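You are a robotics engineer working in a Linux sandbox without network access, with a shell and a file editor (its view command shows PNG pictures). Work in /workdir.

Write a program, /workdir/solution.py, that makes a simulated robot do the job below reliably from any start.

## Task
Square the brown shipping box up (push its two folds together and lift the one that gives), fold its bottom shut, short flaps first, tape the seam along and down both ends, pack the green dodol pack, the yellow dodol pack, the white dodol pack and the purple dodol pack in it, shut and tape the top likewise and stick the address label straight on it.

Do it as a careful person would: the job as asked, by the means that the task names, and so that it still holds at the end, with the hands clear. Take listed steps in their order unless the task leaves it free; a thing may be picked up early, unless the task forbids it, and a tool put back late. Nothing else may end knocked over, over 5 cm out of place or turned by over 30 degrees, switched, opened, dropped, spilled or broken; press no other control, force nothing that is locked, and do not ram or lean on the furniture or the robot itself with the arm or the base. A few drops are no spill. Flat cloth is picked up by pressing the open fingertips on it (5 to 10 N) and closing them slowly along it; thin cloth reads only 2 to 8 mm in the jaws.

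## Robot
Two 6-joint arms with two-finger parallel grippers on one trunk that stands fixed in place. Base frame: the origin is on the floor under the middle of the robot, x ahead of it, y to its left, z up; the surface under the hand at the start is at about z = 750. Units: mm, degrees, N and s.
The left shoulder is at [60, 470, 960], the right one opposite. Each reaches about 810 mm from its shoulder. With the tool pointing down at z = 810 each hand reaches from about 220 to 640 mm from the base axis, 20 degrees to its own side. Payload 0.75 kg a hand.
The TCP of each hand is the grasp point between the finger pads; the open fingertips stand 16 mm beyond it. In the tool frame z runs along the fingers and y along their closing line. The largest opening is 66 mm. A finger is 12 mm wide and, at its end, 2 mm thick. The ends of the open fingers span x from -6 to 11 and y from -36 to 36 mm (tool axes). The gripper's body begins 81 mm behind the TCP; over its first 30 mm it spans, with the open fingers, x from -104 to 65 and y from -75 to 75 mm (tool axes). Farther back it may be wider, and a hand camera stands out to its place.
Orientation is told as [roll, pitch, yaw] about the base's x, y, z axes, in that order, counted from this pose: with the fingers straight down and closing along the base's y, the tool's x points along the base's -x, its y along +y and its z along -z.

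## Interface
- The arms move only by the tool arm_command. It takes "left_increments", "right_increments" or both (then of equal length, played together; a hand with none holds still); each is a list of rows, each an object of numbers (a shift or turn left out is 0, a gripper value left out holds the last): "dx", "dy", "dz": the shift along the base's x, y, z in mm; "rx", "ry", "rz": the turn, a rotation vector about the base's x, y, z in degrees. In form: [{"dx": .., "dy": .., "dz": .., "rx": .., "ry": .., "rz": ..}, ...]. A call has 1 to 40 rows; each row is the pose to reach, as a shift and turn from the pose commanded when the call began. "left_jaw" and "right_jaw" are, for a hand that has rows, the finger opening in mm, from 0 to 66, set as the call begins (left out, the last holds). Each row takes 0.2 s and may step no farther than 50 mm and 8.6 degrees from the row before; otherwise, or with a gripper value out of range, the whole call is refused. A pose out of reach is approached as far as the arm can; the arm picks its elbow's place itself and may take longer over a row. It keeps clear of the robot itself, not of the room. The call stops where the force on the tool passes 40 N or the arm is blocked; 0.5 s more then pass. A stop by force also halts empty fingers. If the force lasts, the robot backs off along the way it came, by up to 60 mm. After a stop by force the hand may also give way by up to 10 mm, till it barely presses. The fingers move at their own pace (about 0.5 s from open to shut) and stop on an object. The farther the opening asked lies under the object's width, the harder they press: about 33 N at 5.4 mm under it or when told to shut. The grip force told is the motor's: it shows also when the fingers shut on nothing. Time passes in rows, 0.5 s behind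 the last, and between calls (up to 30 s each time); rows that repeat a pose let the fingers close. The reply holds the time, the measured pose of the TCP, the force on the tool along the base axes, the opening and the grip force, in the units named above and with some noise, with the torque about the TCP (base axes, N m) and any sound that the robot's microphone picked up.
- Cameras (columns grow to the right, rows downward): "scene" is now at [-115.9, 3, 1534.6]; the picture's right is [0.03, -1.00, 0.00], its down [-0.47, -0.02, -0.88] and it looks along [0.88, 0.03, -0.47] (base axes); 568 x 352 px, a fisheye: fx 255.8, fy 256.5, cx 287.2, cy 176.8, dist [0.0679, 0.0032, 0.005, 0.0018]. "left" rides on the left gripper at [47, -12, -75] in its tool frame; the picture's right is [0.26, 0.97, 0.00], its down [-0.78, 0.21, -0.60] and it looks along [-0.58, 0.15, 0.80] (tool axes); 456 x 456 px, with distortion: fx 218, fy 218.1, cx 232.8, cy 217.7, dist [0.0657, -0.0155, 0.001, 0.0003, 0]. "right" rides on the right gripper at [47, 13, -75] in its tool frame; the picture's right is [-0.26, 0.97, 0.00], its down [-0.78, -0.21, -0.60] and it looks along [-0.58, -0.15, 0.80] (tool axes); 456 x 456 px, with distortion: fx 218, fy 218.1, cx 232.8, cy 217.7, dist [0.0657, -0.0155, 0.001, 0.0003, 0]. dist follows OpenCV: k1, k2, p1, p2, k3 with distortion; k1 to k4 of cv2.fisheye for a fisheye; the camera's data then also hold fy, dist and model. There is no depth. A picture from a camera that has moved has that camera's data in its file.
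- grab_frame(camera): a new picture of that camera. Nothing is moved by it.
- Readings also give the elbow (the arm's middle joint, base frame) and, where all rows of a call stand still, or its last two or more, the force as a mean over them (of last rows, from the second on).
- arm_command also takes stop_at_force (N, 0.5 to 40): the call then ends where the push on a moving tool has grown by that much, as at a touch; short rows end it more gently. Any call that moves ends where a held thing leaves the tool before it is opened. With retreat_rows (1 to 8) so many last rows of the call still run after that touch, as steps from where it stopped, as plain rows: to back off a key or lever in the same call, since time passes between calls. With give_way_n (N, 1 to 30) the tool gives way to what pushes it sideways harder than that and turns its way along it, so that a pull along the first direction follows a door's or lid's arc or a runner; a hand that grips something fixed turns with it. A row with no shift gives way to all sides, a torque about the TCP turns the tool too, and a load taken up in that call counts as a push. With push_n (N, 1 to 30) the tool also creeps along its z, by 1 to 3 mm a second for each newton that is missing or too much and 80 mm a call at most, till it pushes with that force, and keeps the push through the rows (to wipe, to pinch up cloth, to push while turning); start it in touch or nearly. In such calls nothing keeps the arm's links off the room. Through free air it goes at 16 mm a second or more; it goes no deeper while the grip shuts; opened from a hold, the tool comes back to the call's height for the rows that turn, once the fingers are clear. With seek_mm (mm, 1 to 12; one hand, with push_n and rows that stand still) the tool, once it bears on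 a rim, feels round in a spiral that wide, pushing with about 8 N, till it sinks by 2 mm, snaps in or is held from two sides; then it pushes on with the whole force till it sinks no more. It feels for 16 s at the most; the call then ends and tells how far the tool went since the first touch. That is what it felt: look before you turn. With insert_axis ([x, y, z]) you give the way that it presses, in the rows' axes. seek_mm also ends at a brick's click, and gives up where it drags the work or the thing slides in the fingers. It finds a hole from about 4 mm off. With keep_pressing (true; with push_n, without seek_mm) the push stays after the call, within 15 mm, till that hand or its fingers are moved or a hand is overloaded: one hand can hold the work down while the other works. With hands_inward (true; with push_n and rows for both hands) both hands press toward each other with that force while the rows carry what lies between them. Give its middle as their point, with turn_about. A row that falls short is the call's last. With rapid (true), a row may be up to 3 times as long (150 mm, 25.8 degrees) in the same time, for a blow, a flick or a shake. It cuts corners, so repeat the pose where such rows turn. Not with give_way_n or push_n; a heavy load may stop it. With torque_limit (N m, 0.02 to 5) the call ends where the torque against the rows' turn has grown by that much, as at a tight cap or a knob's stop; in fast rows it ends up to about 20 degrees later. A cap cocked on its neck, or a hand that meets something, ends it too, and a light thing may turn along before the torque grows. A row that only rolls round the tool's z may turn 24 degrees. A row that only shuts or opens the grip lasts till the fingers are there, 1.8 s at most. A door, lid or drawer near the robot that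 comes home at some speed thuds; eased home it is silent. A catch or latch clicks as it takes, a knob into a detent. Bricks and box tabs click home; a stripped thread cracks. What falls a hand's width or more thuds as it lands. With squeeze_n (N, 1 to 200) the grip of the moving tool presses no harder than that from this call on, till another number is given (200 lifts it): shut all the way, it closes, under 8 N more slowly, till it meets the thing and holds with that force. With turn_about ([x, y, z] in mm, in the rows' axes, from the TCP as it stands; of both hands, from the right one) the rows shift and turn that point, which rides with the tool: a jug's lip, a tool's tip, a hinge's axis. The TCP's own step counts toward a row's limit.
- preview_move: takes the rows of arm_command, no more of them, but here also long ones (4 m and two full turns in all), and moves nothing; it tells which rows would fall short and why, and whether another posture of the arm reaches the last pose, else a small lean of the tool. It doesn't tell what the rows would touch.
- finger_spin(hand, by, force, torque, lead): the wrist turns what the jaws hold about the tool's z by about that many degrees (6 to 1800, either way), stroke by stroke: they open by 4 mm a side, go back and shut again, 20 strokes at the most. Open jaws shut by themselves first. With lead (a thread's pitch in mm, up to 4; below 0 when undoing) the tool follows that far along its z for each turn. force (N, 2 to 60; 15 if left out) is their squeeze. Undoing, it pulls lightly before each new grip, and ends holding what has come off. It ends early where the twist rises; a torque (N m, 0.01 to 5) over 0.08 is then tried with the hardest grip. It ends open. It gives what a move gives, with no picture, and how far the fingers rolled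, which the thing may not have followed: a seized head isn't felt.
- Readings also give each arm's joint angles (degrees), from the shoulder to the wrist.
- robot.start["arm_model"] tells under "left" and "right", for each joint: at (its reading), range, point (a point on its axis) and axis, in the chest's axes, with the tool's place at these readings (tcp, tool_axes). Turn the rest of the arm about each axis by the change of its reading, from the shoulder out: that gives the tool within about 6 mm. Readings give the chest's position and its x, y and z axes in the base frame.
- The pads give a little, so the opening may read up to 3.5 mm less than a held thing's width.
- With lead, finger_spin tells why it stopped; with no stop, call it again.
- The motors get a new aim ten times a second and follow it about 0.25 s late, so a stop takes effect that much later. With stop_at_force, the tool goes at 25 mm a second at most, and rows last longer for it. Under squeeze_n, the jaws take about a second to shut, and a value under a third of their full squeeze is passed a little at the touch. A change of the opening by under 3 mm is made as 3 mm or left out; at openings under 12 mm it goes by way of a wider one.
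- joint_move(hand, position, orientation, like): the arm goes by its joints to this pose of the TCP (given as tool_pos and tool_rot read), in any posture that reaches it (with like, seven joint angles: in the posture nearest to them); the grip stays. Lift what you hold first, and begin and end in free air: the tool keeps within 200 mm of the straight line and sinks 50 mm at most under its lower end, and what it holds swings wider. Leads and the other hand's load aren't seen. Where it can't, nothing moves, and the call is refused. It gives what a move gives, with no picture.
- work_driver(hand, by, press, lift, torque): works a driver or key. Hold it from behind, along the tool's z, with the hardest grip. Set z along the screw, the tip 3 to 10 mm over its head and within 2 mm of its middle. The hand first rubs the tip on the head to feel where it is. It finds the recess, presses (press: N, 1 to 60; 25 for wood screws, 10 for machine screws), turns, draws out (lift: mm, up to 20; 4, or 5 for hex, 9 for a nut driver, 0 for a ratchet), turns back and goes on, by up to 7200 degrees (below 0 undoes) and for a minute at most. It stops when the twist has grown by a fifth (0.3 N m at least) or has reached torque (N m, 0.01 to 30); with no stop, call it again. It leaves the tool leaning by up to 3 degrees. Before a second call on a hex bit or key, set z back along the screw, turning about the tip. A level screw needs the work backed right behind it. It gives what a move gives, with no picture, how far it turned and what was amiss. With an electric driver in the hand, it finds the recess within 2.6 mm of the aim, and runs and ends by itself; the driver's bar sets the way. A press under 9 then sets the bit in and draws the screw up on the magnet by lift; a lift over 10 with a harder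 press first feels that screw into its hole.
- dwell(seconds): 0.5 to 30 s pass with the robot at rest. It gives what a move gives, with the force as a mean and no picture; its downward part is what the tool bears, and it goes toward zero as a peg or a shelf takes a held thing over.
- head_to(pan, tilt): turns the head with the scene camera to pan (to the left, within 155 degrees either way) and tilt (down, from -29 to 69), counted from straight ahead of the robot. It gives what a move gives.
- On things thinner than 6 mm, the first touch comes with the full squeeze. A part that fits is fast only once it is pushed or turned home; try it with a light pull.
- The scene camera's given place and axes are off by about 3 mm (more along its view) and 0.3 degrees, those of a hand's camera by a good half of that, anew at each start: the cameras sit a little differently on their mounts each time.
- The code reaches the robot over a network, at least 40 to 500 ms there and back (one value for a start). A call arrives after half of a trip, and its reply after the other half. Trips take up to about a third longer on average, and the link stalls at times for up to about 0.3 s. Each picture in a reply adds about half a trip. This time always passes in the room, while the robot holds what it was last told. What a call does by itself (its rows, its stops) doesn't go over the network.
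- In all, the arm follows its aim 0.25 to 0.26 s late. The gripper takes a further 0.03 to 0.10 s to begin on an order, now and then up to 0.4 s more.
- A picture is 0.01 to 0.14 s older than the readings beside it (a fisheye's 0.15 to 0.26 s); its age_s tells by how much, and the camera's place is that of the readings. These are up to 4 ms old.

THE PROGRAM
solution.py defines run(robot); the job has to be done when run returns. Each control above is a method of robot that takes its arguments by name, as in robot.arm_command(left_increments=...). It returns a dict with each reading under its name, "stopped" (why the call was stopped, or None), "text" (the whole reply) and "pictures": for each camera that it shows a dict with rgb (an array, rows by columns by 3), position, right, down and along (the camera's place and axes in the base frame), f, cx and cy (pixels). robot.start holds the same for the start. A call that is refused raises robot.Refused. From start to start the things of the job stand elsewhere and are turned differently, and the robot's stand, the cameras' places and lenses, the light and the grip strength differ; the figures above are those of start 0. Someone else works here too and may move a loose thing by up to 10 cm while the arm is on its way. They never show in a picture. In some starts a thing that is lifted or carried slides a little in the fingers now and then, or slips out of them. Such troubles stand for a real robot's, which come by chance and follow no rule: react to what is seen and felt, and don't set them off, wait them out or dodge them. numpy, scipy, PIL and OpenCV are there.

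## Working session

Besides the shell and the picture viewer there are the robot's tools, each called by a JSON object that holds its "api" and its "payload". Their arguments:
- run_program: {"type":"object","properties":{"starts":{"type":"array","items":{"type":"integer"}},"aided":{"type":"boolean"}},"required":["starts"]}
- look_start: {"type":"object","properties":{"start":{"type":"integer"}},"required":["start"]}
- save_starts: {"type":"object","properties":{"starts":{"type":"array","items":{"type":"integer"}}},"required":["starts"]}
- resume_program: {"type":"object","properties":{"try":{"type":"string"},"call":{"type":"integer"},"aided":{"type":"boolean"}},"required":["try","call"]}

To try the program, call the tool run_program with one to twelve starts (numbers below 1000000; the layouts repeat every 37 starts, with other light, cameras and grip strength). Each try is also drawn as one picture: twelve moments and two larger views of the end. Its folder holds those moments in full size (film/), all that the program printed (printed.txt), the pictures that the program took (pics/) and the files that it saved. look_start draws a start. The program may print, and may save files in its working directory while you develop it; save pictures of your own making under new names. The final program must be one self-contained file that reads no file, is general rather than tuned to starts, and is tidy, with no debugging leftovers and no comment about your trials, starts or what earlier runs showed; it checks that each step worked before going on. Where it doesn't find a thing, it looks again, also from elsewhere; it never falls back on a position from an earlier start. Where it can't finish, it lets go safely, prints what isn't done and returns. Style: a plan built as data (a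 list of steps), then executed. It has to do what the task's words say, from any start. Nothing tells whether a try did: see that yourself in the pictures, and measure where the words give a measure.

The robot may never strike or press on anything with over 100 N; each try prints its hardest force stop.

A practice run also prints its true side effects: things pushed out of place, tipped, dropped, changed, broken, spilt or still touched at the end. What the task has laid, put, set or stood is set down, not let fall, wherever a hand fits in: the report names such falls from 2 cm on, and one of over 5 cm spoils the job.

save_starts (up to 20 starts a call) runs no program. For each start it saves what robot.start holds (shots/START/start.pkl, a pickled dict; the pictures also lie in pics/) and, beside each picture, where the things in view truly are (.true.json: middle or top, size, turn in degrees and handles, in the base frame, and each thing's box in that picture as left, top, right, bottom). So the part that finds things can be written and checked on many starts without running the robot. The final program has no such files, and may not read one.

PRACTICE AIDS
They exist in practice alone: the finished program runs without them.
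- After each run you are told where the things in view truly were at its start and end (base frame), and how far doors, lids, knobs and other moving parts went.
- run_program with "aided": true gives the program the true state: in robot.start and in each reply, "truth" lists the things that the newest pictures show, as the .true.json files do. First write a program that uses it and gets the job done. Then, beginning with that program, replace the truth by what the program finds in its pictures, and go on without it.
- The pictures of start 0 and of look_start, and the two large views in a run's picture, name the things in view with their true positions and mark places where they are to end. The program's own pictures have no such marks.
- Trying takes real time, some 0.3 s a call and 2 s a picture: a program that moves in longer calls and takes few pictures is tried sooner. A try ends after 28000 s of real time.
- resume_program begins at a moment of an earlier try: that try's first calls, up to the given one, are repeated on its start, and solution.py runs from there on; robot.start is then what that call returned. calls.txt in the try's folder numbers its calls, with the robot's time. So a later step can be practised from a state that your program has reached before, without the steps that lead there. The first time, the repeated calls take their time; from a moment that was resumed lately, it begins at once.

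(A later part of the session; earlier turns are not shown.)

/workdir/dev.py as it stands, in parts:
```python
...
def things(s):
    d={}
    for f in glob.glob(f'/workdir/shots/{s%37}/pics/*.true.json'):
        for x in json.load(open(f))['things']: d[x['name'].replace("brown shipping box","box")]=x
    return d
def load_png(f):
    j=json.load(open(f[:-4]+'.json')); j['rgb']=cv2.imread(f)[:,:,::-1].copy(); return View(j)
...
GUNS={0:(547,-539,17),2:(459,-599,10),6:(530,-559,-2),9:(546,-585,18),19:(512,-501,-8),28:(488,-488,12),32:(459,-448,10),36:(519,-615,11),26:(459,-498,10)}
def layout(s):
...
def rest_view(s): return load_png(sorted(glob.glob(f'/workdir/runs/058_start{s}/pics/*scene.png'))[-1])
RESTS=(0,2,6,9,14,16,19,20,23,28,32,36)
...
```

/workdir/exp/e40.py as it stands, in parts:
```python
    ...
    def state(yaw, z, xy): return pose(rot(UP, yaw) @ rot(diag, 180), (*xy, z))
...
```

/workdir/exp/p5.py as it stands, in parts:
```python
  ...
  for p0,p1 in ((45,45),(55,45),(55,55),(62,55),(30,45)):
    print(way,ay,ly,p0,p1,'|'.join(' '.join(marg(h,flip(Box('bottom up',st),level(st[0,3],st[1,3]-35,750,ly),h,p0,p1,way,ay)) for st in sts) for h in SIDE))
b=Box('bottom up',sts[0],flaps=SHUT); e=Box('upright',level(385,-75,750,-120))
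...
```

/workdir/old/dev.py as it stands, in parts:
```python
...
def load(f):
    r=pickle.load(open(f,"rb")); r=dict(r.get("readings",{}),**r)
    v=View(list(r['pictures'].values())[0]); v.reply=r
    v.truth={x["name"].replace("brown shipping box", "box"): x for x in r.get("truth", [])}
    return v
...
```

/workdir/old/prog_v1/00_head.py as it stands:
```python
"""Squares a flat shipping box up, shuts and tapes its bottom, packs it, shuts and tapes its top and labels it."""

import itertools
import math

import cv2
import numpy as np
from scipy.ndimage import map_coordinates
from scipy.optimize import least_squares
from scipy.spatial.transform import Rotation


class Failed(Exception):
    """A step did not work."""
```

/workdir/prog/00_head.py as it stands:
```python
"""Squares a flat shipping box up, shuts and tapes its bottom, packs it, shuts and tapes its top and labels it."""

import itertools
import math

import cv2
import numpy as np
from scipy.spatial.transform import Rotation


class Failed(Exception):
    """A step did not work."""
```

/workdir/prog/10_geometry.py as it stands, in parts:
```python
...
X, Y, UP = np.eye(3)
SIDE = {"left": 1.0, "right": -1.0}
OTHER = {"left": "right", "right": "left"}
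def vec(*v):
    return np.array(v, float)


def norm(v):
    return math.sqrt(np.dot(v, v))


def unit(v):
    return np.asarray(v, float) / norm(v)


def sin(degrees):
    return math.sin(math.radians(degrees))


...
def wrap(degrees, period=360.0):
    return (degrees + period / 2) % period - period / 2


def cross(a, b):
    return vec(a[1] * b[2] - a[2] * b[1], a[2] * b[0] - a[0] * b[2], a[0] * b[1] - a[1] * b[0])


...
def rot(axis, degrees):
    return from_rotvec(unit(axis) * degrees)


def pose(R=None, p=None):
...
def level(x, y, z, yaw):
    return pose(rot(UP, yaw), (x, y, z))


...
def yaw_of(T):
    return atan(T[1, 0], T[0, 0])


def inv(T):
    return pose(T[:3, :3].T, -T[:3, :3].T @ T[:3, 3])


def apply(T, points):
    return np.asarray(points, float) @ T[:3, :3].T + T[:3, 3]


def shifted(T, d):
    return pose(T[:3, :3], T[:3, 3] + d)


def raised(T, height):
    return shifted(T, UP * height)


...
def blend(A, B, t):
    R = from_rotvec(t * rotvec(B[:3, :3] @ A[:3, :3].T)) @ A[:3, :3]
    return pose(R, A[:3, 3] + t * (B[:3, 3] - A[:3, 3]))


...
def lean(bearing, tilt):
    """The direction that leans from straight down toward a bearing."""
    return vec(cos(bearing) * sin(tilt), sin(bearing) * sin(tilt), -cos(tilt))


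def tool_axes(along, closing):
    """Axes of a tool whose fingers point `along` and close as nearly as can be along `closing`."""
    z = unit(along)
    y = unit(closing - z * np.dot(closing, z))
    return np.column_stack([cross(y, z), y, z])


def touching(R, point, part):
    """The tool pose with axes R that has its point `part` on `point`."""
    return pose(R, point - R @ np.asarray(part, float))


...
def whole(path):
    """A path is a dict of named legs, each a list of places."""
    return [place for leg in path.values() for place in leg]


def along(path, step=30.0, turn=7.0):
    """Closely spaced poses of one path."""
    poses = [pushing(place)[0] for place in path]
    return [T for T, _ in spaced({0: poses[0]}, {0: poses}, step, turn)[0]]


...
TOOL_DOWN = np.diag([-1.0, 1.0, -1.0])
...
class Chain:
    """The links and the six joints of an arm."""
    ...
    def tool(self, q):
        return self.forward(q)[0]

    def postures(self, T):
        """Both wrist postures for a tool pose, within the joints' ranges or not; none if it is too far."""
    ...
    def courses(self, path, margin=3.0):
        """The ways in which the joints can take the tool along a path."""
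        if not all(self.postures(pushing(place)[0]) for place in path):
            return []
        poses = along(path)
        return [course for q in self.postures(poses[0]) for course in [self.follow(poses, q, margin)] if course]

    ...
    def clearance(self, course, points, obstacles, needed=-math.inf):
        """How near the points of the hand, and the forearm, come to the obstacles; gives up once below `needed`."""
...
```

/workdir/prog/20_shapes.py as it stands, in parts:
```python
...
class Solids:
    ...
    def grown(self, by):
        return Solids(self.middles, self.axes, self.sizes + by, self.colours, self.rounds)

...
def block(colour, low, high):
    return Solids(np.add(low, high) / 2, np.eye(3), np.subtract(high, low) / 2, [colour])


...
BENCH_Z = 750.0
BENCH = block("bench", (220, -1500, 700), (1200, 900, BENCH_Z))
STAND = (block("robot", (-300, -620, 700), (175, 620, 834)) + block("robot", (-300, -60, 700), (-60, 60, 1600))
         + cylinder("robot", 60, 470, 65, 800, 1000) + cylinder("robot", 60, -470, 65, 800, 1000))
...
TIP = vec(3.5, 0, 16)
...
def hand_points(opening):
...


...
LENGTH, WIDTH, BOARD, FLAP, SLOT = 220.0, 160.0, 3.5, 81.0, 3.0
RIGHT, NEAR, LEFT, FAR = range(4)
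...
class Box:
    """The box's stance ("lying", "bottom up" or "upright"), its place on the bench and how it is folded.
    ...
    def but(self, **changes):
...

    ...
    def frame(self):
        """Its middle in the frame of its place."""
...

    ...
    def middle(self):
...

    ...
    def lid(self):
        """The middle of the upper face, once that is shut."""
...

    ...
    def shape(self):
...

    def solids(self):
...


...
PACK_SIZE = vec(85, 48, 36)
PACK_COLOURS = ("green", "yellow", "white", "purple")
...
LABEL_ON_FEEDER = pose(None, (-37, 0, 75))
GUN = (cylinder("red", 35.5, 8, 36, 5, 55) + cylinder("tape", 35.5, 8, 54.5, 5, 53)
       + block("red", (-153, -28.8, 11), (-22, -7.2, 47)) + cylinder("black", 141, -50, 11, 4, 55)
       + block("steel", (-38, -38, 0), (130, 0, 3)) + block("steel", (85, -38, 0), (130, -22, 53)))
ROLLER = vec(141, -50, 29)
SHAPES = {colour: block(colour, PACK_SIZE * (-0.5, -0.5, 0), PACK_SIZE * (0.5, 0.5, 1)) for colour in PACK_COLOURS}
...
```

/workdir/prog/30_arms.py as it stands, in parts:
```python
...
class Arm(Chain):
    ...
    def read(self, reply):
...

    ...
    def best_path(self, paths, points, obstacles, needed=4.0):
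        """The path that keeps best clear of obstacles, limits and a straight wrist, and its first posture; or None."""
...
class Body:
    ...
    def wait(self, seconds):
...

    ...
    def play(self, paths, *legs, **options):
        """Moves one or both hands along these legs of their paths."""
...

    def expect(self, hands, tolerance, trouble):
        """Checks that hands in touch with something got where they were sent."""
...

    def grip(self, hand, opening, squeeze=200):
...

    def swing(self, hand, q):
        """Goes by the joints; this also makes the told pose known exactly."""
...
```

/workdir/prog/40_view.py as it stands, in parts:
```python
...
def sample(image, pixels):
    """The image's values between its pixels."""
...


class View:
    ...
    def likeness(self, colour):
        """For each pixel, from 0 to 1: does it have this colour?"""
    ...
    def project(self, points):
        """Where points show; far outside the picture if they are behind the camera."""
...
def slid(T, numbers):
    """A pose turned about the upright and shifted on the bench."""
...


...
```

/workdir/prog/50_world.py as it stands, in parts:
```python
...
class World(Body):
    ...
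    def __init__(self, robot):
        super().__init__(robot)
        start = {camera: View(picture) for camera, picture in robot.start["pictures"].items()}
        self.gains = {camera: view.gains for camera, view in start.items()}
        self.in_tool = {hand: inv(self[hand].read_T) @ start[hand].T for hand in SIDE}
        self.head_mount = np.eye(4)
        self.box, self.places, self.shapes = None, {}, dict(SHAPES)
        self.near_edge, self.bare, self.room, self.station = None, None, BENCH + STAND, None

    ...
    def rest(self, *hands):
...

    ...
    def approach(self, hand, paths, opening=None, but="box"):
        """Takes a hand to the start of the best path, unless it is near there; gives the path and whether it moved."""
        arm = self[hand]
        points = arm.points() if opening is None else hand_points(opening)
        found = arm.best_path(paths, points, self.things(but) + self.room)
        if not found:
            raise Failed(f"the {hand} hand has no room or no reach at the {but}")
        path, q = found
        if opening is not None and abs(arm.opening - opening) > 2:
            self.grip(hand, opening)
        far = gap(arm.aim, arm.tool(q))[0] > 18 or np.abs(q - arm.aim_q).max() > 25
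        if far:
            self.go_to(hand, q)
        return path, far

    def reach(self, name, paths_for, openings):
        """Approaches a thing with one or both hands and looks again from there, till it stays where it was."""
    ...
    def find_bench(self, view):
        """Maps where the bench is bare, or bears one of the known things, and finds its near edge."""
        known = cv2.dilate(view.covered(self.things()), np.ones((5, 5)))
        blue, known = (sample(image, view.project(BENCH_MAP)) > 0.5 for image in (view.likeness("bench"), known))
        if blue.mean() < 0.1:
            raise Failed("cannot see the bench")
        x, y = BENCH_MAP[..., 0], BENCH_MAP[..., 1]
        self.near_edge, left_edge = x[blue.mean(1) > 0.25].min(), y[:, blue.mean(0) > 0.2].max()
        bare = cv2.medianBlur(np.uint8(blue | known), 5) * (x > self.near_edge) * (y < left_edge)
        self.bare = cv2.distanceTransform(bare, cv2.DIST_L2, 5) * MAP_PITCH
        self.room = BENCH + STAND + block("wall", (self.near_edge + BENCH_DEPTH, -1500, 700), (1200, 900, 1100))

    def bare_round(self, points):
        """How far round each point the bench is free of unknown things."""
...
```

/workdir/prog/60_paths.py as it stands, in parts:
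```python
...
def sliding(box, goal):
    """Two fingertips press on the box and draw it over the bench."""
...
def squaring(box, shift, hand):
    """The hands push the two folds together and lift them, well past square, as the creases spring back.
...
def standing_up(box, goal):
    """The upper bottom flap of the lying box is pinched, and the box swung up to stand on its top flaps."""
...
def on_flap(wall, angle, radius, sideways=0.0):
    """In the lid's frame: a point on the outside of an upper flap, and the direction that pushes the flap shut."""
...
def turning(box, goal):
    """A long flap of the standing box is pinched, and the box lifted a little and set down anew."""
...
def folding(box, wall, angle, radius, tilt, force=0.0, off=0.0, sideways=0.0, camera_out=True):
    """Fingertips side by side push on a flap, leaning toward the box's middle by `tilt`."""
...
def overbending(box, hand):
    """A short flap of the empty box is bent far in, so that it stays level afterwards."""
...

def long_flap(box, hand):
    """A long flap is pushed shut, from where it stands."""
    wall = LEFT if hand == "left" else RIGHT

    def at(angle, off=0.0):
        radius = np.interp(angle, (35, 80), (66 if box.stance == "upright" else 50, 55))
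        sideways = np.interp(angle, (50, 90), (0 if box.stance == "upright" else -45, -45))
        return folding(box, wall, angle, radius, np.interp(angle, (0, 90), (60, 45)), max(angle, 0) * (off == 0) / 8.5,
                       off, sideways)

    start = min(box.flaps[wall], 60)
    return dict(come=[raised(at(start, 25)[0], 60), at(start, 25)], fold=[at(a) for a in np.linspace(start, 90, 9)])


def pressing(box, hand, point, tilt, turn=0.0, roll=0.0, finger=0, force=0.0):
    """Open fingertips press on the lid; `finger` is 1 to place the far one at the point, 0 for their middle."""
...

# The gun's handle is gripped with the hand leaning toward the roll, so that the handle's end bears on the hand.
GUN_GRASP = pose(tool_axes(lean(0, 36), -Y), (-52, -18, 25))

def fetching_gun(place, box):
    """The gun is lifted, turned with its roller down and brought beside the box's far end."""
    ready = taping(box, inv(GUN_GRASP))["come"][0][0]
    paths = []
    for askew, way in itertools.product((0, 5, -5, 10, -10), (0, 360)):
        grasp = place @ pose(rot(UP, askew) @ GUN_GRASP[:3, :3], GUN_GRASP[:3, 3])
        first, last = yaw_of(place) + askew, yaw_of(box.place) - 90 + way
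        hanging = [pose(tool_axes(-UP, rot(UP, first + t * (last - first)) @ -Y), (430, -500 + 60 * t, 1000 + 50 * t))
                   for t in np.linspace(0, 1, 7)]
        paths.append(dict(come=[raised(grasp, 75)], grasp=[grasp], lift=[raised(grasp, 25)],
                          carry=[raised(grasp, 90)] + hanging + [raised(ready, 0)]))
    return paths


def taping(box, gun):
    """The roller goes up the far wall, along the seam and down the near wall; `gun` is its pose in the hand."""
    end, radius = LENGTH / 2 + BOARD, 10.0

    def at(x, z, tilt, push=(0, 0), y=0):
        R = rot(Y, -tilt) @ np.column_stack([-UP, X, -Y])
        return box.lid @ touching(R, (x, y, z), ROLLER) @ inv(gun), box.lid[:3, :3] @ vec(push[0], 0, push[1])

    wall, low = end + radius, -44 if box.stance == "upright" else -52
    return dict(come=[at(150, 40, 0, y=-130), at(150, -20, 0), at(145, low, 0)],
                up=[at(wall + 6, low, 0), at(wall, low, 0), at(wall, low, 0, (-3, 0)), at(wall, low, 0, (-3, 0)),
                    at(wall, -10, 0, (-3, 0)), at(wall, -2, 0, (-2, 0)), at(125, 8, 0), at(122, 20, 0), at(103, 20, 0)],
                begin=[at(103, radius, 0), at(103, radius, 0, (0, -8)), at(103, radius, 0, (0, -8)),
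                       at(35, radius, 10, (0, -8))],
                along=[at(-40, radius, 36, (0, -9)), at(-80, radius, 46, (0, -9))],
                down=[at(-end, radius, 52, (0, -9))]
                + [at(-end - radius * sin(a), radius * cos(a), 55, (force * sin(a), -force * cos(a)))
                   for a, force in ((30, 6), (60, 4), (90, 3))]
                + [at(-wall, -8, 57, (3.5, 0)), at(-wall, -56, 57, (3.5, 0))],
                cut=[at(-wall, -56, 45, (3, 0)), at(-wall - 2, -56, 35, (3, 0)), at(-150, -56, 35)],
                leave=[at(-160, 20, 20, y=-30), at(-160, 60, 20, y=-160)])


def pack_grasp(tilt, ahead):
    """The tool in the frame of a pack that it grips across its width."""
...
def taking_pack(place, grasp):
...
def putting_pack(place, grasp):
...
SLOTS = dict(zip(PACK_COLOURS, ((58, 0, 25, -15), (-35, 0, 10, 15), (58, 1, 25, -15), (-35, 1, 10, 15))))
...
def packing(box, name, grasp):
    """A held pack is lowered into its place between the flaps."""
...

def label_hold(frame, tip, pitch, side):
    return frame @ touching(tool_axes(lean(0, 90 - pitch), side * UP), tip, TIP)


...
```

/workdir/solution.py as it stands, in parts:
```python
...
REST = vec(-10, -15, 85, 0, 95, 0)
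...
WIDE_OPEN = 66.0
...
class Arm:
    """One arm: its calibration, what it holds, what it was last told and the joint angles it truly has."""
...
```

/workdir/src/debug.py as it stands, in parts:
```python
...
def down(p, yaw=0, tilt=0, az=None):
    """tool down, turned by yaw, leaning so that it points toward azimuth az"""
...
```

```bash
cd /workdir; python3 - <<'E'
def sub(f,a,b):
    s=open(f).read(); assert s.count(a)==1,(f,a,s.count(a)); open(f,'w').write(s.replace(a,b))
def cut(f,a,b,new):
    s=open(f).read(); i=s.index(a); j=s.index(b,i) if b else len(s); open(f,'w').write(s[:i]+new+s[j:])
f='prog/60_paths.py'
cut(f,'def long_flap(','# The gun\'s handle','''def pressing(box, hand, point, tilt, turn=0.0, roll=0.0, finger=0, force=0.0, camera_out=True):
    """Open fingertips press on the lid; `finger` is 1 to place the far one at the point, 0 for their middle."""
    s, side = SIDE[hand], 1 if camera_out else -1
    R = rot(UP, turn) @ rot(Y, roll) @ tool_axes(lean(-90 * s, tilt), side * s * X)
    return box.lid @ touching(R, point, TIP + side * vec(7.5, 34 * s * finger, 0)), -force * UP


def straddling(box, tilt=35, turn=62, roll=0, force=0.0, height=0.0):
    """The left hand with its far fingertip on the left flap; turned by 62 degrees it has one on each flap."""
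    return pressing(box, "left", (-11, 31, height), tilt, turn, roll, 1, force)


def holding_seam(box):
    """The left hand holds both long flaps down, makes way for the gun, and then steadies the box behind it."""
    def behind(height, force=0.0):
        return pressing(box, "left", (45, 8, height), 50, 25, force=force)

    return dict(over=[straddling(box, height=50), straddling(box, height=10)],
                hold=[straddling(box, force=26 if box.stance == "upright" else 17)],
                leave=[straddling(box), straddling(box, height=15), pressing(box, "left", (10, 90, 40), 50, 30)],
                steady=[behind(25), behind(0), behind(0, 20)], free=[behind(0), behind(30), behind(70)])


def shutting_long(box, hand):
    """A long flap is pushed shut. While the right hand holds its flap, the left one swings a finger over the seam."""
    wall = LEFT if hand == "left" else RIGHT
    start, packed = min(box.flaps[wall], 60), box.stance == "upright"

    def path(camera_out):
        def at(angle, off=0.0):
            return folding(box, wall, angle, np.interp(angle, (35, 80), (66 if packed else 50, 55)),
                           np.interp(angle, (0, 90), (60, 45)), max(angle, 0) * (off == 0) / 8.5, off,
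                           np.interp(angle, (50, 90), (0 if packed else -45, -45)), camera_out)

        legs = dict(come=[raised(at(start, 25)[0], 60), at(start, 25)], fold=[at(a) for a in np.linspace(start, 90, 9)])
        if hand == "left":
            return dict(legs, swing=[straddling(box, *turned, 7) for turned in ((45, 0, 8), (40, 30, 10), (35, 60, 10))],
                        hold=holding_seam(box)["hold"])
        return dict(legs, hold=[pressing(box, hand, (-45, -38, 0), 55, force=11, camera_out=camera_out)],
                    leave=[pressing(box, hand, point, 55, camera_out=camera_out)
                           for point in ((-45, -38, 12), (-45, -80, 70))])

    return [path(True)] + ([path(False)] if hand == "right" else [])


def shutting_short(box, hand):
    """The short flaps of the packed box: the right hand folds the far one, then holds both under its fingertips."""
    if hand == "left":
        def near(angle, force=0.0, off=0.0):
            return folding(box, NEAR, angle, 55, 48, force, off, 25, camera_out=False)

        start = min(box.flaps[NEAR], 60)
        return [dict(come=[raised(near(start, off=25)[0], 60), near(start, off=25)],
                     fold=[near(a, a / 15) for a in np.linspace(start, 100, 8)],
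                     leave=[near(90, off=10), near(60, off=30), raised(near(0, off=25)[0], 60)])]

    def path(turn):
        def far(angle, radius=58, force=0.0, off=0.0):
            point, inward = on_flap(FAR, angle, radius, -50 + 33 * sin(turn))
            return (box.lid @ touching(tool_axes(-UP, lean(turn, 90)), point - inward * off, TIP + 33 * Y),
                    box.lid[:3, :3] @ inward * force)

        start = min(box.flaps[FAR], 60)
        return dict(come=[raised(far(start, off=17)[0], 60), far(start, off=17)],
                    fold=[far(a, force=a / 13) for a in np.linspace(start, 90, 8)], span=[far(90, 77, 10, -2.5)],
                    press=[far(90, 77, 20, -11)], leave=[far(90, 77, off=7), far(90, 77, off=105)])

    return [path(turn) for turn in (0, 8, 15)]


def flaring(box, hand):
    """The long flaps are bent outward from within, to make room for the hand."""
    s = SIDE[hand]

    def path(turn):
        def at(across, height):
            R = rot(UP, turn) @ tool_axes(lean(-90 * s, 20), -s * X)
            return box.lid @ touching(R, (-45, s * (across - 20 * abs(sin(turn))), height), (0, 0, 16))

        return dict(come=[at(55, 115)], enter=[at(50, 95), at(50, 53)], bend=[at(80, 43), at(103, 29)],
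                    leave=[at(70, 67), at(80, 120)])

    return [path(turn) for turn in (0, 10, -10, 20, -20)]


def flipping(box, landing, hand):
    """Two opposite corners are clasped between open fingers, and the box is rolled over about that diagonal."""
    s, corner = SIDE[hand], vec(LENGTH / 2 + BOARD, -WIDTH / 2 - BOARD, 0)
    diagonal, bearing = unit(corner), 45 - 90 * s

    def at(frame, pitch, off=0.0, force=0.0):
        inward = lean(bearing, 90)
        R = tool_axes(lean(bearing, 90 - pitch), cross(inward, UP))
        depth = WIDE_OPEN / 2 - off - 7.5 * abs(sin(pitch))
        return frame @ touching(R, inward * depth - s * corner, TIP), frame[:3, :3] @ diagonal * s * force

    def aloft(roll, height, yaw=-50):
        return level(392, -50, height, yaw) @ pose(rot(diagonal, roll))

    start = raised(box.middle, -17)
    end = raised(Box("upright", landing).middle, 18) @ pose(rot(X, 180))
    return [dict(come=[at(raised(start, 70), pitch, 55), at(start, pitch, 55), at(start, pitch, 12)],
                 clasp=[at(start, pitch), at(start, pitch, force=9)], lift=[at(raised(start, 48), pitch, force=9)],
                 rise=[at(aloft(0, 960, -47), pitch, force=9), at(aloft(0, 1010), 0, force=9)],
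                 roll=[at(aloft(roll, 1010), 0, force=9) for roll in range(15, 181, 15)],
                 lower=[at(raised(blend(aloft(180, end[2, 3]), end, 0.5), 100), -40, force=9),
                        at(raised(end, 20), -45, force=9)],
                 put=[at(raised(end, -4), -45, force=9)],
                 leave=[at(end, -45), at(end, -45, 50), at(raised(end, 120), -45, 60)]) for pitch in (45, 55, 30)]


''')
cut(f,'def fetching_gun(','def taping(','''def carrying_gun(place, box, in_hand, way):
    """The gun is lifted, turned with its roller down and brought beside the box's far end."""
    grasp = place @ inv(in_hand)
    first, last = yaw_of(place), yaw_of(box.place) - 90 + way
    hanging = [pose(tool_axes(-UP, rot(UP, first + t * (last - first)) @ -Y), (430, -500 + 60 * t, 1000 + 50 * t))
               for t in np.linspace(0, 1, 7)]
    return dict(grasp=[grasp], lift=[raised(grasp, 25)],
                carry=[raised(grasp, 90)] + hanging + taping(box, in_hand)["come"][:1])


def fetching_gun(place, box):
    grasps = [pose(rot(UP, askew) @ GUN_GRASP[:3, :3], GUN_GRASP[:3, 3]) for askew in (0, 5, -5, 10, -10)]
    return [dict(come=[raised(place @ grasp, 75)], **carrying_gun(place, box, inv(grasp), way))
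            for grasp in grasps for way in (0, 360)]


def returning_gun(place, box, in_hand):
    turned = [slid(place, (0, 0, turn)) for turn in (0, 5, -5, 10, -10)]
    return [dict(carry=path["carry"][::-1], lower=path["lift"], put=[raised(path["grasp"][0], -3)],
                 leave=[raised(path["grasp"][0], 75)])
            for place in turned for way in (0, 360) for path in [carrying_gun(place, box, in_hand, way)]]


''')
cut(f,'def label_hold(',None,'''LABEL_SPOT = pose(None, (0, 36, 0))


def label_grasp(slant, side):
    """The tool in the frame of the label that it pinches by its near end."""
    return touching(tool_axes(lean(slant, 90), side * UP), (-33, 0, 0), TIP)


def pitched(T, point, pitch):
    """A tool pose pointed down by `pitch` more, with its fingertips at `point`."""
    return touching(rot(cross(UP, T[:3, 2]), pitch) @ T[:3, :3], point, TIP)


def taking_label(feeder, grasp):
    """The label is pinched where it stands out from the feeder, and peeled off."""
    T = feeder @ LABEL_ON_FEEDER @ grasp
    tip, ahead = apply(T, TIP), T[:3, 2]
    return dict(come=[pitched(T, tip - 52 * ahead + 18 * UP, 20)], grasp=[pitched(T, tip, 20)],
                peel=[pitched(T, tip + 25 * UP, 10), pitched(T, tip - 22 * ahead + 90 * UP, 10)])


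def laying_label(box, grasp):
    """The label is laid on the lid, its far end first."""
    T = box.lid @ LABEL_SPOT @ grasp
    tip, ahead = apply(T, TIP), T[:3, 2]

    def at(forward, height, pitch=27):
        return pitched(T, tip + forward * ahead + height * UP, pitch)

    return dict(come=[at(15, 95, 30), at(15, 60, 30)], lay=[at(15, 44, 30), at(7, 28, 28), at(2, 14), at(0, 5)],
                ease=[at(0, 9)], leave=[at(-22, 9)], away=[at(-65, 45)])


def dabbing(box, spots):
    """Two fingertips press the label down at these places along it."""
    def path(R):
        def at(x, height, force=0.0):
            return box.lid @ LABEL_SPOT @ touching(R, (x, 0, height), TIP), -force * UP

        return dict(come=[at(spots[0], 60)], press=[at(spots[0], 10), at(spots[0], 0), at(spots[0], 0, 8)],
                    dab=[place for x in spots for place in (at(x, 10), at(x, 0), at(x, 0, 8), at(x, 0, 8), at(x, 10))],
                    leave=[at(spots[-1], 60)])

    return [path(tool_axes(lean(bearing, tilt), side * lean(bearing + 90, 90)))
            for tilt, bearing in ((0, 0), (20, 90), (20, -90), (35, 90), (35, -90)) for side in (1, -1)]
''')
E
cat > prog/70_room.py <<'E'
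# ---------------------------------------------------------------- making room on the bench

# Places for the box at which both hands can do all their work.
STATIONS = [level(x, y, BENCH_Z, -26) for x, y in ((385, -40), (370, -45), (370, -60), (355, -65), (355, -90))]
FLARED = vec(-20, 0, -20, 0)
PACK_OPENING, PINCH_OPENING, GUN_OPENING, LABEL_OPENING = 64.0, 40.0, 46.0, 24.0
SQUARING_OPENINGS, SHORT_OPENINGS = {"left": 0.0, "right": WIDE_OPEN}, {"left": 30.0, "right": WIDE_OPEN}
BOTH_OPEN = dict.fromkeys(SIDE, WIDE_OPEN)


def crosswise(station):
    """Where the box stands with a short flap toward each hand."""
    return level(station[0, 3] - 10, station[1, 3] - 30, BENCH_Z, -90)


def landing(station):
    return level(station[0, 3], station[1, 3] - 45, BENCH_Z, -120)


def swept(points, places):
    """The points near the bench that something passes on its way through these places."""
    cloud = np.concatenate([apply(T, points) for T in along(places, 20, 8)])
    return np.unique(np.round(cloud[cloud[:, 2] < BENCH_Z + 110] / 6) * 6, axis=0)


def box_zone(box, *places):
    return swept(box.shape().points(20), places)


def station_zone(station):
    """What the box and the hands pass, near the bench, from the box's standing up till it is packed."""
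    box = Box("bottom up", station)
    return np.concatenate([box_zone(box, crosswise(station), station),
                           box_zone(Box("upright", station), landing(station), station)]
                          + [swept(hand_points(WIDE_OPEN), whole(flipping(box, landing(station), hand)[0]))
                             for hand in SIDE])


def choose_station(world):
    """Picks the first station at which the box, the hands and the gun keep clear of the feeder and the gun's place."""
    gun = GUN.at(inv(GUN_GRASP)).points()
    for station in STATIONS:
        box = Box("upright", station, flaps=FLARED)
        zone = np.concatenate([station_zone(station), swept(gun, whole(taping(box, inv(GUN_GRASP))))]
                              + [swept(hand_points(WIDE_OPEN), whole(shutting_long(box, hand)[0])) for hand in SIDE])
        if world.things("box", *PACK_COLOURS).clearance(zone) > 22:
            world.station = station
            return
    raise Failed("there is no room on the bench to stand the box up")


def plan_squaring(world):
    """Where the flat box is to lie for both hands to reach its folds, and how far it goes left as it is squared."""
    box, fixed = world.box, world.things("box", *PACK_COLOURS)
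    outline = box.shape().points(30)
    moves = [(0, 0, 0)] + list(itertools.product(range(-60, 21, 20), range(-20, 181, 20), range(-10, 51, 10)))
    found = []
    for move in sorted(moves, key=lambda m: norm(vec(*m) * (1, 1, 2))):
        start = box.but(place=slid(box.place, move))
        points = apply(start.place, outline)
        if any(move) and (start.place[0, 3] < world.near_edge + 130 or fixed.clearance(points) < 20
                          or world.bare_round(points[points[:, 0] > world.near_edge + 10]).min() <= 0):
            continue
        for shift in range(0, 126, 25):
            squared = Box("lying", start.place @ pose(None, -shift * X))
            # After a slide, which is never exact, the left hand needs some reach to spare.
            spare = start.but(place=shifted(start.place, vec(8, -16, 0) * any(move)))
            if not any(world["left"].courses(whole(path), 8) for path in squaring(spare, shift, "left")[:2]):
                continue
            chosen = {hand: world[hand].best_path(squaring(start, shift, hand), hand_points(opening), fixed, 12)
                      for hand, opening in SQUARING_OPENINGS.items()}
            if all(chosen.values()) and fixed.clearance(box_zone(squared, squared.place)) > 20 and world["right"].best_path(
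                    standing_up(squared, crosswise(world.station)), hand_points(PINCH_OPENING), world.room):
                zone = np.concatenate([box_zone(box, box.place, start.place), box_zone(squared, squared.place)] + [
                    swept(hand_points(SQUARING_OPENINGS[hand]), whole(chosen[hand][0])) for hand in SIDE])
                found.append((len(packs_in(world, zone)), len(found), start.place, shift, zone))
                break
        if found and (not any(move) or len(found) == 8 or not found[-1][0]):
            break
    if not found:
        raise Failed("the hands cannot get at the folds of the flat box")
    return min(found)[2:]


def loose_packs(world):
    return [name for name in PACK_COLOURS if name in world.places]


def packs_in(world, zone):
    return [name for name in loose_packs(world) if SHAPES[name].at(world.places[name]).clearance(zone) < 12]


def packer(world, name, place, box):
    """A hand that can take a pack from this place and put it into the box; None if neither can."""
    grasp, obstacles = pack_grasp(*SLOTS[name][2:]), box.solids() + world.room
    for other, where in world.places.items():
        if other not in PACK_COLOURS[:PACK_COLOURS.index(name) + 1]:
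            obstacles = obstacles + world.shapes[other].at(where)
    for hand in sorted(SIDE, key=lambda h: norm(world[h].shoulder - place[:3, 3])):
        arm = world[hand]
        if (arm.best_path(taking_pack(place, grasp), hand_points(PACK_OPENING), obstacles, 8)
                and arm.courses(whole(packing(box, name, grasp)[0]), 6)):
            return hand
    return None


def free_places(world, name, zone):
    """Places on the bare bench, clear of the zone and with room for the fingers, the best first."""
    zone = zone[zone[:, 2] < BENCH_Z + PACK_SIZE[2] + 12]
    others = world.things(name).points(8)
    maps = []
    for points in (zone, others[others[:, 2] < BENCH_Z + 80]):
        free = np.ones(BENCH_MAP.shape[:2], np.uint8)
        cells = np.clip(np.round((points - BENCH_MAP[0, 0])[:, :2] / MAP_PITCH), 0, np.array(free.shape) - 1).astype(int)
        free[cells[:, 0], cells[:, 1]] = 0
        maps.append(cv2.distanceTransform(free, cv2.DIST_L2, 5) * MAP_PITCH)
    middles, found = BENCH_MAP[::5, ::5].reshape(-1, 3), []
    for yaw in range(0, 180, 15):
        points = middles[:, None] + apply(level(0, 0, 0, yaw), SHAPES[name].points(24))
        to_zone, to_others = (sample(m, (points - BENCH_MAP[0, 0])[..., 1::-1] / MAP_PITCH).min(1) for m in maps)
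        fits = (to_zone > 20) & (to_others > 28) & (world.bare_round(points).min(1) > 8)
        cost = np.linalg.norm(middles - world.places[name][:3, 3], axis=1) - 2 * np.minimum(to_zone, 80)
        found += [(c, x, y, yaw) for c, (x, y, _) in zip(cost[fits], middles[fits])]
    return [level(x, y, BENCH_Z, yaw) for _, x, y, yaw in sorted(found)]


def plan_parking(world, name, zone, box=None):
    """A hand, a grasp and a free place for a pack, from which it can later be put into `box`; or None."""
    obstacles, points = world.things(name) + world.room, hand_points(PACK_OPENING)
    takers = [(hand, grasp) for tilt in (10, 25, 40) for hand in SIDE for grasp in [pack_grasp(tilt, 0)]
              if world[hand].best_path(taking_pack(world.places[name], grasp), points, obstacles, 6)]
    for place in free_places(world, name, zone) if takers else []:
        able = [(hand, grasp) for hand, grasp in takers if world[hand].postures(place @ grasp)
                or world[hand].postures(place @ pose(rot(UP, 180)) @ grasp)]
        if able and (box is None or packer(world, name, place, box)):
            for hand, grasp in able:
                if world[hand].best_path(putting_pack(place, grasp), points, obstacles, 8):
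                    return hand, grasp, place
    return None


def make_room(world, zone, last_chance):
    """Moves the packs out of this zone and, as far as can be done now, to where they can wait to be packed."""
    box = Box("upright", world.station, flaps=FLARED)
    all_zones = np.r_[zone, station_zone(world.station),
                      swept(hand_points(GUN_OPENING), whole(fetching_gun(world.places["gun"], box)[0])[:2])]
    for _ in range(12):
        pressing_ones = packs_in(world, all_zones if last_chance else zone)
        misplaced = [name for name in loose_packs(world)
                     if name in packs_in(world, all_zones) or not packer(world, name, world.places[name], box)]
        plans = itertools.chain(((name, plan_parking(world, name, all_zones, box)) for name in misplaced),
                                ((name, plan_parking(world, name, all_zones if last_chance else zone))
                                 for name in pressing_ones))
        name, plan = next(((name, plan) for name, plan in plans if plan), (None, None))
        if plan:
            hand, grasp, place = plan
            take_pack(world, hand, name, grasp)
            put_pack(world, hand, place)
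        elif pressing_ones:
            break
        else:
            return
    raise Failed("there is no room to put the packs aside")


E
cat > prog/80_steps.py <<'E'
# ---------------------------------------------------------------- the steps

def take_pack(world, hand, name, grasp):
    arm = world[hand]
    paths = world.reach(name, lambda _: taking_pack(world.places[name], grasp), {hand: PACK_OPENING})
    world.play(paths, "come", "grasp", step=12)
    if not 43 < world.grip(hand, 0, squeeze=12) < 51:
        raise Failed(f"the {name} pack is not square between the fingers")
    arm.hold(name, inv(grasp))
    world.play(paths, "lift", step=12)


def release_pack(world, paths):
    (hand,) = paths
    if not 43 < world[hand].opening < 51:
        raise Failed(f"the {world[hand].holds} pack has slipped")
    world.play(paths, "come", "enter", step=15)
    world.play(paths, "put", step=5)
    world.grip(hand, 62)
    world[hand].hold(None)
    world.play(paths, "leave", step=20)


def put_pack(world, hand, place):
    name = world[hand].holds
    paths = {hand: world.approach(hand, putting_pack(place, inv(world[hand].in_hand)), but=name)[0]}
    world.places[name] = place
    release_pack(world, paths)
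    world.find(name, world.look(hand))


def slide_box(world, goal):
    paths = world.reach("box", lambda _: sliding(world.box, goal), {"right": WIDE_OPEN})
    world.play(paths, "come")
    world.play(paths, "press", "draw", step=6, turn=2)
    world.play(paths, "leave", step=10)
    world.box.place = goal


def turn_box(world, goal):
    """Brings the open box to a place, unless it is there."""
    for _ in range(3):
        place = world.box.place
        if norm(place[:3, 3] - goal[:3, 3]) < 14 and abs(wrap(yaw_of(place) - yaw_of(goal), 180)) < 6:
            return
        make_room(world, box_zone(world.box, place), True)
        paths = world.reach("box", lambda _: turning(world.box, goal), {"right": PINCH_OPENING})
        carry_box(world, paths, world.box.but(place=goal))
    raise Failed("the box does not stay where it is put")


def carry_box(world, paths, result):
    """Carries the box by one flap."""
    world.play(paths, "come", "grasp", step=12)
    if not 0.5 < world.grip("right", 0) < 8:
        raise Failed("the flap is not between the fingers")
    world.play(paths, "lift", step=8)
    world.play(paths, "carry", step=15, turn=5)
    world.play(paths, "put", step=6)
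    world.box = result
    world.grip("right", PINCH_OPENING)
    world.play(paths, "leave", step=15)
    world.find_box(world.look("scene"))


def square_up(world):
    for _ in range(4):
        start, shift, zone = plan_squaring(world)
        make_room(world, zone, False)
        if np.allclose(start, world.box.place):
            break
        slide_box(world, start)
        world.rest("right")
        world.find_box()
    paths = world.reach("box", lambda hand: squaring(world.box, shift, hand), SQUARING_OPENINGS)
    world.play(paths, "come")
    world.play(paths, "grip", step=5)
    world.play(paths, "lift", step=10)
    world.play(paths, "overbend", step=8)
    world.wait(20)
    world.play(paths, "ease", step=10)
    world.play(paths, "leave", step=12)
    place = world.box.place @ pose(None, -shift * X)
    world.box = Box("lying", place)
    world.rest(*SIDE)
    world.find_box(like=[Box("lying", place, square) for square in (90, 72, 52, 28, 2)])
    if not 78 < world.box.square < 102:
        raise Failed("the box is not square")


def stand_up(world):
    goal = crosswise(world.station)
    make_room(world, box_zone(world.box, world.box.place, goal), True)
    paths = world.reach("box", lambda _: standing_up(world.box, goal), {"right": PINCH_OPENING})
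    carry_box(world, paths, Box("bottom up", goal, world.box.square))


def fold_short_flaps(world):
    turn_box(world, crosswise(world.station))
    paths = world.reach("box", lambda hand: overbending(world.box, hand), BOTH_OPEN)
    world.play(paths, "come")
    world.play(paths, "fold", step=8)
    world.expect(SIDE, 12, "the short flaps do not go down")
    world.wait(25)
    world.play(paths, "leave", step=12)
    world.box.flaps[[NEAR, FAR]] = 92
    world.find_box(world.look("scene"))


def straddle(world, paths):
    """With both long flaps down under the two hands, the left one takes them over."""
    left, right = ({hand: paths[hand]} for hand in SIDE)
    world.expect(SIDE, 16, "the long flaps do not go down")
    world.box.flaps[:] = 90
    world.play(right, "hold", step=5, turn=3)
    world.wait(15)
    world["left"].tip = vec(11, 34, 16)
    world.play(left, "swing", step=4, turn=3)
    world["left"].tip = vec(11, 0, 16)
    world.play(left, "hold", step=4, turn=3)
    world.play(right, "leave", step=12)


def shut_bottom(world):
    turn_box(world, world.station)
    paths = world.reach("box", lambda hand: shutting_long(world.box, hand), BOTH_OPEN)
    world.play(paths, "come")
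    world.play(paths, "fold", step=8)
    straddle(world, paths)


def shut_top(world):
    short = world.reach("box", lambda hand: shutting_short(world.box, hand), SHORT_OPENINGS)
    left, right = ({hand: short[hand]} for hand in SIDE)
    world.play(short, "come")
    world.play(short, "fold", step=8)
    world.expect(SIDE, 16, "the short flaps do not go down")
    world.play(right, "span", "press", step=4)
    world.play(left, "leave", step=12)
    world.box.flaps[[NEAR, FAR]] = 90
    paths = {}
    for hand in SIDE:
        paths.update(world.reach("box", lambda _: shutting_long(world.box, hand), {hand: WIDE_OPEN}))
        world.play({hand: paths[hand]}, "come")
        world.play({hand: paths[hand]}, "fold", step=8)
        if hand == "left":
            world.box.flaps[LEFT] = 90
            world.play(right, "leave", step=12)
    straddle(world, paths)


def take_gun(world):
    arm = world["right"]
    paths = world.reach("gun", lambda _: fetching_gun(world.places["gun"], world.box), {"right": GUN_OPENING})
    world.play(paths, "come", "grasp", step=10)
    if not 18 < world.grip("right", 0) < 26:
        raise Failed("the gun's handle is not between the fingers")
    arm.hold("gun", inv(GUN_GRASP))
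    world.play(paths, "lift", step=6)
    world.play(paths, "carry", step=25, turn=6)


def put_gun_back(world):
    arm = world["right"]
    paths = {"right": world.approach("right", returning_gun(world.places["gun"], world.box, arm.in_hand), but="gun")[0]}
    world.play(paths, "carry", step=25, turn=6)
    world.play(paths, "lower", step=12)
    world.play(paths, "put", step=4)
    world.grip("right", GUN_OPENING)
    arm.hold(None)
    world.play(paths, "leave", step=12)
    world.find("gun", world.look("right"))


def tape(world):
    """Tapes the seam while the left hand holds the flaps down."""
    arm = world["right"]

    def look_again():
        views = [world.look("scene"), world.look("right")]
        world.find_in_hand("right", *views)
        arm.tip = apply(arm.in_hand, ROLLER)
        return {"left": holding_seam(world.box)}, {"right": taping(world.box, arm.in_hand)}

    take_gun(world)
    world.find_box(world.look("scene"))
    left, right = look_again()
    world.play(right, "come", step=20, turn=5)
    world.play(right, "up", "begin", step=5, turn=3)
    world.play(left, "leave", step=12)
    world.play(right, "along", step=5, turn=3)
    world.play(left, "steady", step=8)
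    world.play(right, "down", "cut", step=4, turn=3)
    world.play(right, "leave", step=15)
    world.play(left, "free", step=15)
    put_gun_back(world)
    world.rest(*SIDE)
    world.find_box()


def turn_over(world):
    goal = landing(world.station)
    make_room(world, box_zone(world.box, world.box.place), True)
    paths = world.reach("box", lambda hand: flipping(world.box, goal, hand), BOTH_OPEN)
    world.play(paths, "come", step=20)
    world.play(paths, "clasp", step=4)
    world.play(paths, "lift", step=10)
    world.play(paths, "rise", step=15, turn=4)
    world.play(paths, "roll", turn=5)
    world.play(paths, "lower", step=15, turn=4)
    world.play(paths, "put", step=5)
    world.box = Box("upright", goal)
    world.play(paths, "leave", step=10)
    world.find_box(world.look("scene"))


def open_wide(world):
    turn_box(world, world.station)
    paths = world.reach("box", lambda hand: flaring(world.box, hand), BOTH_OPEN)
    world.play(paths, "come", "enter", step=15)
    world.play(paths, "bend", step=6)
    world.wait(8)
    world.play(paths, "leave", step=12)
    world.box.flaps = FLARED.copy()
    world.rest(*SIDE)
    world.find_box()


def pack(world, name):
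    grasp = pack_grasp(*SLOTS[name][2:])
    hand = packer(world, name, world.places[name], world.box)
    if not hand:
        make_room(world, box_zone(world.box, world.box.place), True)
        hand = packer(world, name, world.places[name], world.box)
    if not hand:
        raise Failed(f"no hand can bring the {name} pack into the box")
    world.rest(OTHER[hand])
    take_pack(world, hand, name, grasp)
    paths = world.reach("box", lambda _: packing(world.box, name, inv(world[hand].in_hand)), {hand: None})
    del world.places[name]
    release_pack(world, paths)


def stick_label(world):
    pass


E
cat > prog/90_run.py <<'E'
# ---------------------------------------------------------------- the plan

PLAN = [
    ("find the things", survey),
    ("measure the arms' errors", calibrate),
    ("choose where to work", choose_station),
    ("square the box up", square_up),
    ("stand the box bottom up", stand_up),
    ("fold the bottom's short flaps", fold_short_flaps),
    ("shut the bottom", shut_bottom),
    ("tape the bottom", tape),
    ("turn the box over", turn_over),
    ("open the top wide", open_wide),
    *[(f"pack the {name} pack", functools.partial(pack, name=name)) for name in PACK_COLOURS],
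    ("shut the top", shut_top),
    ("tape the top", tape),
    ("stick the label on", stick_label),
]
E
sed -i 's/^import itertools/import functools\nimport itertools/' prog/00_head.py
cat > dry.py <<'E'
#!/usr/bin/env python3
# dry.py STARTS...: runs the plan on a purely kinematic robot; things are where the program takes them to be
import sys; sys.path.insert(0,'/workdir')
import dev
from dev import *
exec(compile(open('/workdir/prog/90_run.py').read(),'90_run.py','exec'),vars(dev))
class Fake:
    class Refused(Exception): pass
    def __init__(s,n):
        r=pickle.load(open('/workdir/shots/%d/start.pkl'%n,'rb'))
        s.state=dict(r,stopped=None,text=''); s.start=dict(s.state); s.calls=0
        A={h:Arm(h,r) for h in SIDE}; s.C={h:Chain(h) for h in SIDE}
        s.T={h:A[h].read_T for h in SIDE}; s.q={h:A[h].read_q for h in SIDE}; s.world=None
    def out(s,dt):
        s.state['time_s']+=dt; s.calls+=1
        for h in SIDE:
            q=s.world[h].aim_q; T=s.C[h].tool(q)
            s.state[h+'_tool_pos']=list(T[:3,3]); s.state[h+'_tool_rot']=list(Rotation.from_matrix(T[:3,:3]@TOOL_DOWN).as_euler('xyz',degrees=True)); s.state[h+'_joint angles']=list(np.insert(q,2,0))
        return dict(s.state)
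    def arm_command(s,**a):
        for h in SIDE:
            if h+'_jaw' in a:
                f=sys._getframe(4).f_code.co_name
                s.state[h+'_gripper_width']=a[h+'_jaw'] or {'take_pack':47.4,'take_gun':21.7,'carry_box':3}.get(f,0)
        return s.out(0.7+0.2*max(len(a.get(h+'_increments',[])) for h in SIDE))
    def joint_move(s,**a): return s.out(2)
    def head_to(s,**a): return s.out(1)
    def dwell(s,seconds): return s.out(seconds)
class Blind(World):
    def look(s,c): return None
    def find(s,name,*v): return s.places[name]
    def find_box(s,*v,like=()):
        if like: s.box=like[0]
        return s.box
    def find_in_hand(s,*a): pass
def table(n):
    L=layout(n); t=things(n)
    f=L['feeder'][:3,3]; ys=[L[c][1,3] for c in PACK_COLOURS]
    return TABLES.get(n%37,(230 if L['flat'][0,3]<465 else 278, max(ys)+50))
TABLES=json.load(open('/workdir/tables.json')) if os.path.exists('/workdir/tables.json') else {}
TABLES={int(k):v for k,v in TABLES.items()}
def world_for(n,seed=None):
    L=layout(n); near,left=table(n)[:2]
    if 'gun' not in L: g=table(n)[2:]; L['gun']=level(g[0],g[1],750,g[2])
    f=Fake(n%37); w=Blind(f); f.world=w
    for h in SIDE: w.swing(h,REST)
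    w.box=Box('lying',L.pop('flat'),2.0); w.places=L; w.near_edge=near
    x,y=BENCH_MAP[...,0],BENCH_MAP[...,1]; g=L['gun']
    bare=np.uint8((x>near)&(y<left)&(y>g[1,3]-(70))&(x<near+440))
    w.bare=cv2.distanceTransform(bare,cv2.DIST_L2,5)*MAP_PITCH
    w.room=BENCH+STAND+block("wall",(near+BENCH_DEPTH,-1500,700),(1200,900,1100))
    return w
if __name__=='__main__':
    log=[]
    def wrapf(name,fmt):
        g=getattr(dev,name)
        def h(*a,**k): log.append(fmt(*a,**k)); return g(*a,**k)
        setattr(dev,name,h)
    P=lambda T:'%.0f,%.0f,%.0f'%(T[0,3],T[1,3],yaw_of(T))
    wrapf('put_pack',lambda w,h,p:'%s:%s>%s'%(h[0],w[h].holds[0],P(p)))
    wrapf('slide_box',lambda w,g:'slide %s>%s'%(P(w.box.place),P(g)))
    args=sys.argv[1:]; upto=None
    if args[0].startswith('-'): upto=int(args.pop(0)[1:])
    for n in (range(37) if args==['all'] else map(int,args)):
        w=world_for(n); log.clear(); t=time.time()
        for i,(name,step) in list(enumerate(dev.PLAN))[2:upto]:
            try: step(w)
            except Failed as e: log.append('FAILED %s: %s'%(name,e)); break
            if i==2: log.append('st %.0f,%.0f'%tuple(w.station[:2,3]))
            if i==3: log.append('sq '+P(w.box.place))
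        print(n,*log,'t%.0f cpu%.0f'%(w.reply['time_s'],time.time()-t),flush=True)
E
cat > exp/tables.py <<'E'
import sys; sys.path.insert(0,'/workdir')
from dev import *
out={}
for n in range(37):
    v=rest_view(n) if n in RESTS and n!=20 else load_png(f'/workdir/shots/{n}/pics/000_scene.png')
    L=layout(n)
    blue=sample(v.likeness('bench'),v.project(BENCH_MAP))>0.5; x,y=BENCH_MAP[...,0],BENCH_MAP[...,1]
    near,left=x[blue.mean(1)>0.1].min(),y[:,blue.mean(0)>0.12].max()
    t=things(n); g=t.get('red tape gun'); lf=t.get('shipping box leaflet')
    out[n]=[near,left]+([*g['centre'][:2],g['yaw']] if g else [])
    print(n,near,left,g and (g['centre'][:2],g['yaw']),GUNS.get(n),lf and lf['centre'][:2],end=' | ')
json.dump(out,open('/workdir/tables0.json','w'))
E
python3 exp/tables.py
```

```text
0 276.0 207.0 None (547, -539, 17) None | 1 282.0 315.0 None None None | 2 237.0 162.0 None (459, -599, 10) None | 3 273.0 258.0 None None None | 4 276.0 261.0 None None None | 5 237.0 261.0 None None None | 6 279.0 204.0 ([530.0, -559.0], -2.0) (530, -559, -2) None | 7 285.0 306.0 None None None | 8 333.0 312.0 None None None | 9 279.0 207.0 None (546, -585, 18) None | 10 276.0 207.0 None None None | 11 279.0 153.0 None None None | 12 234.0 270.0 None None None | 13 231.0 255.0 None None None | 14 282.0 210.0 None None None | 15 240.0 264.0 None None None | 16 282.0 261.0 None None None | 17 228.0 306.0 None None None | 18 282.0 213.0 None None None | 19 279.0 264.0 None (512, -501, -8) None | 20 222.0 357.0 None None None | 21 180.0 363.0 None None None | 22 228.0 306.0 None None None | 23 285.0 114.0 None None None | 24 285.0 204.0 None None None | 25 282.0 210.0 None None None | 26 237.0 255.0 None (459, -498, 10) None | 27 240.0 264.0 None None None | 28 282.0 264.0 None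 (488, -488, 12) None | 29 285.0 312.0 None None None | 30 180.0 255.0 None None None | 31 282.0 207.0 None None None | 32 240.0 318.0 None (459, -448, 10) None | 33 228.0 264.0 None None None | 34 240.0 258.0 None None None | 35 285.0 309.0 None None None | 36 234.0 168.0 ([519.0, -615.0], 11.0) (519, -615, 11) None | 
```

```bash
cd /workdir; python3 - <<'E'
import json,numpy as np
t=json.load(open('tables0.json')); rng=np.random.default_rng(0); out={}
for k,v in t.items():
    near=230 if v[0]<260 else 280; left=round((v[1]-10)/50)*50+10
    out[k]=[near,left,459+near-230+rng.uniform(-30,50),left-758+rng.uniform(-30,30),rng.uniform(-15,25)]
json.dump(out,open('tables.json','w'))
E
timeout 550 python3 dry.py 26 20 23 2>&1 | tail -20
```

```text
26 st 385,-40 r:y>285,-420,165 FAILED square the box up: the right hand has no room or no reach at the yellow t22 cpu1
20 st 385,-40 l:y>285,180,90 FAILED square the box up: the left hand has no room or no reach at the yellow t16 cpu1
23 st 370,-45 r:g>645,-435,75 FAILED square the box up: the right hand has no room or no reach at the green t20 cpu5
```

```bash
cd /workdir; python3 - <<'E'
def sub(f,a,b):
    s=open(f).read(); assert s.count(a)==1,(f,a,s.count(a)); open(f,'w').write(s.replace(a,b))
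sub('prog/50_world.py','''        points = arm.points() if opening is None else hand_points(opening)
''','''        points = hand_points(arm.opening if opening is None else opening)
''')
E
timeout 550 python3 dry.py 26 20 23 2>&1 | tail -20
```

```text
26 st 385,-40 r:y>285,-420,165 l:p>285,120,0 FAILED square the box up: the left hand has no room or no reach at the box t64 cpu2
20 st 385,-40 l:y>285,180,90 l:p>540,315,15 FAILED square the box up: the left hand has no room or no reach at the box t43 cpu1
23 st 370,-45 r:g>645,-435,75 r:y>330,-585,0 slide 472,-350,-113>412,-290,-73 FAILED square the box up: the left hand has no room or no reach at the box t85 cpu6
```

```bash
cd /workdir; python3 - <<'E'
def sub(f,a,b,n=1):
    s=open(f).read(); assert s.count(a)==n,(f,a,s.count(a)); open(f,'w').write(s.replace(a,b))
f='prog/50_world.py'
sub(f,'''        found = arm.best_path(paths, points, self.things(but) + self.room)''','''        found = arm.best_path(paths, points, self.things(but) + self.bounds)''')
sub(f,'''self.near_edge, self.bare, self.room, self.station = None, None, BENCH + STAND, None''','''self.near_edge, self.bare, self.walls, self.station = None, None, STAND, None

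    @property
    def room(self):
        return self.walls + BENCH

    @property
    def bounds(self):
        """The room for work in which the fingertips may touch the bench."""
        return self.walls + BENCH.grown(-12)''')
sub(f,'self.room = BENCH + STAND + block("wall"','self.walls = STAND + block("wall"')
f='prog/70_room.py'
sub(f,'world.room','world.bounds',3)
sub('dry.py','w.room=BENCH+STAND+','w.walls=STAND+')
E
timeout 550 python3 dry.py 26 20 23 2>&1 | tail -20
```

```text
26 st 385,-40 r:y>285,-420,165 l:p>285,120,0 sq 440,-152,-90 FAILED shut the bottom: the right hand has no room or no reach at the box t235 cpu3
20 st 385,-40 l:y>285,180,90 l:p>540,315,15 sq 438,-89,-85 FAILED shut the bottom: the right hand has no room or no reach at the box t215 cpu2
23 st 370,-45 r:g>645,-435,75 r:y>330,-585,0 slide 472,-350,-113>412,-290,-73 sq 390,-219,-73 FAILED stand the box bottom up: there is no room to put the packs aside t155 cpu6
```

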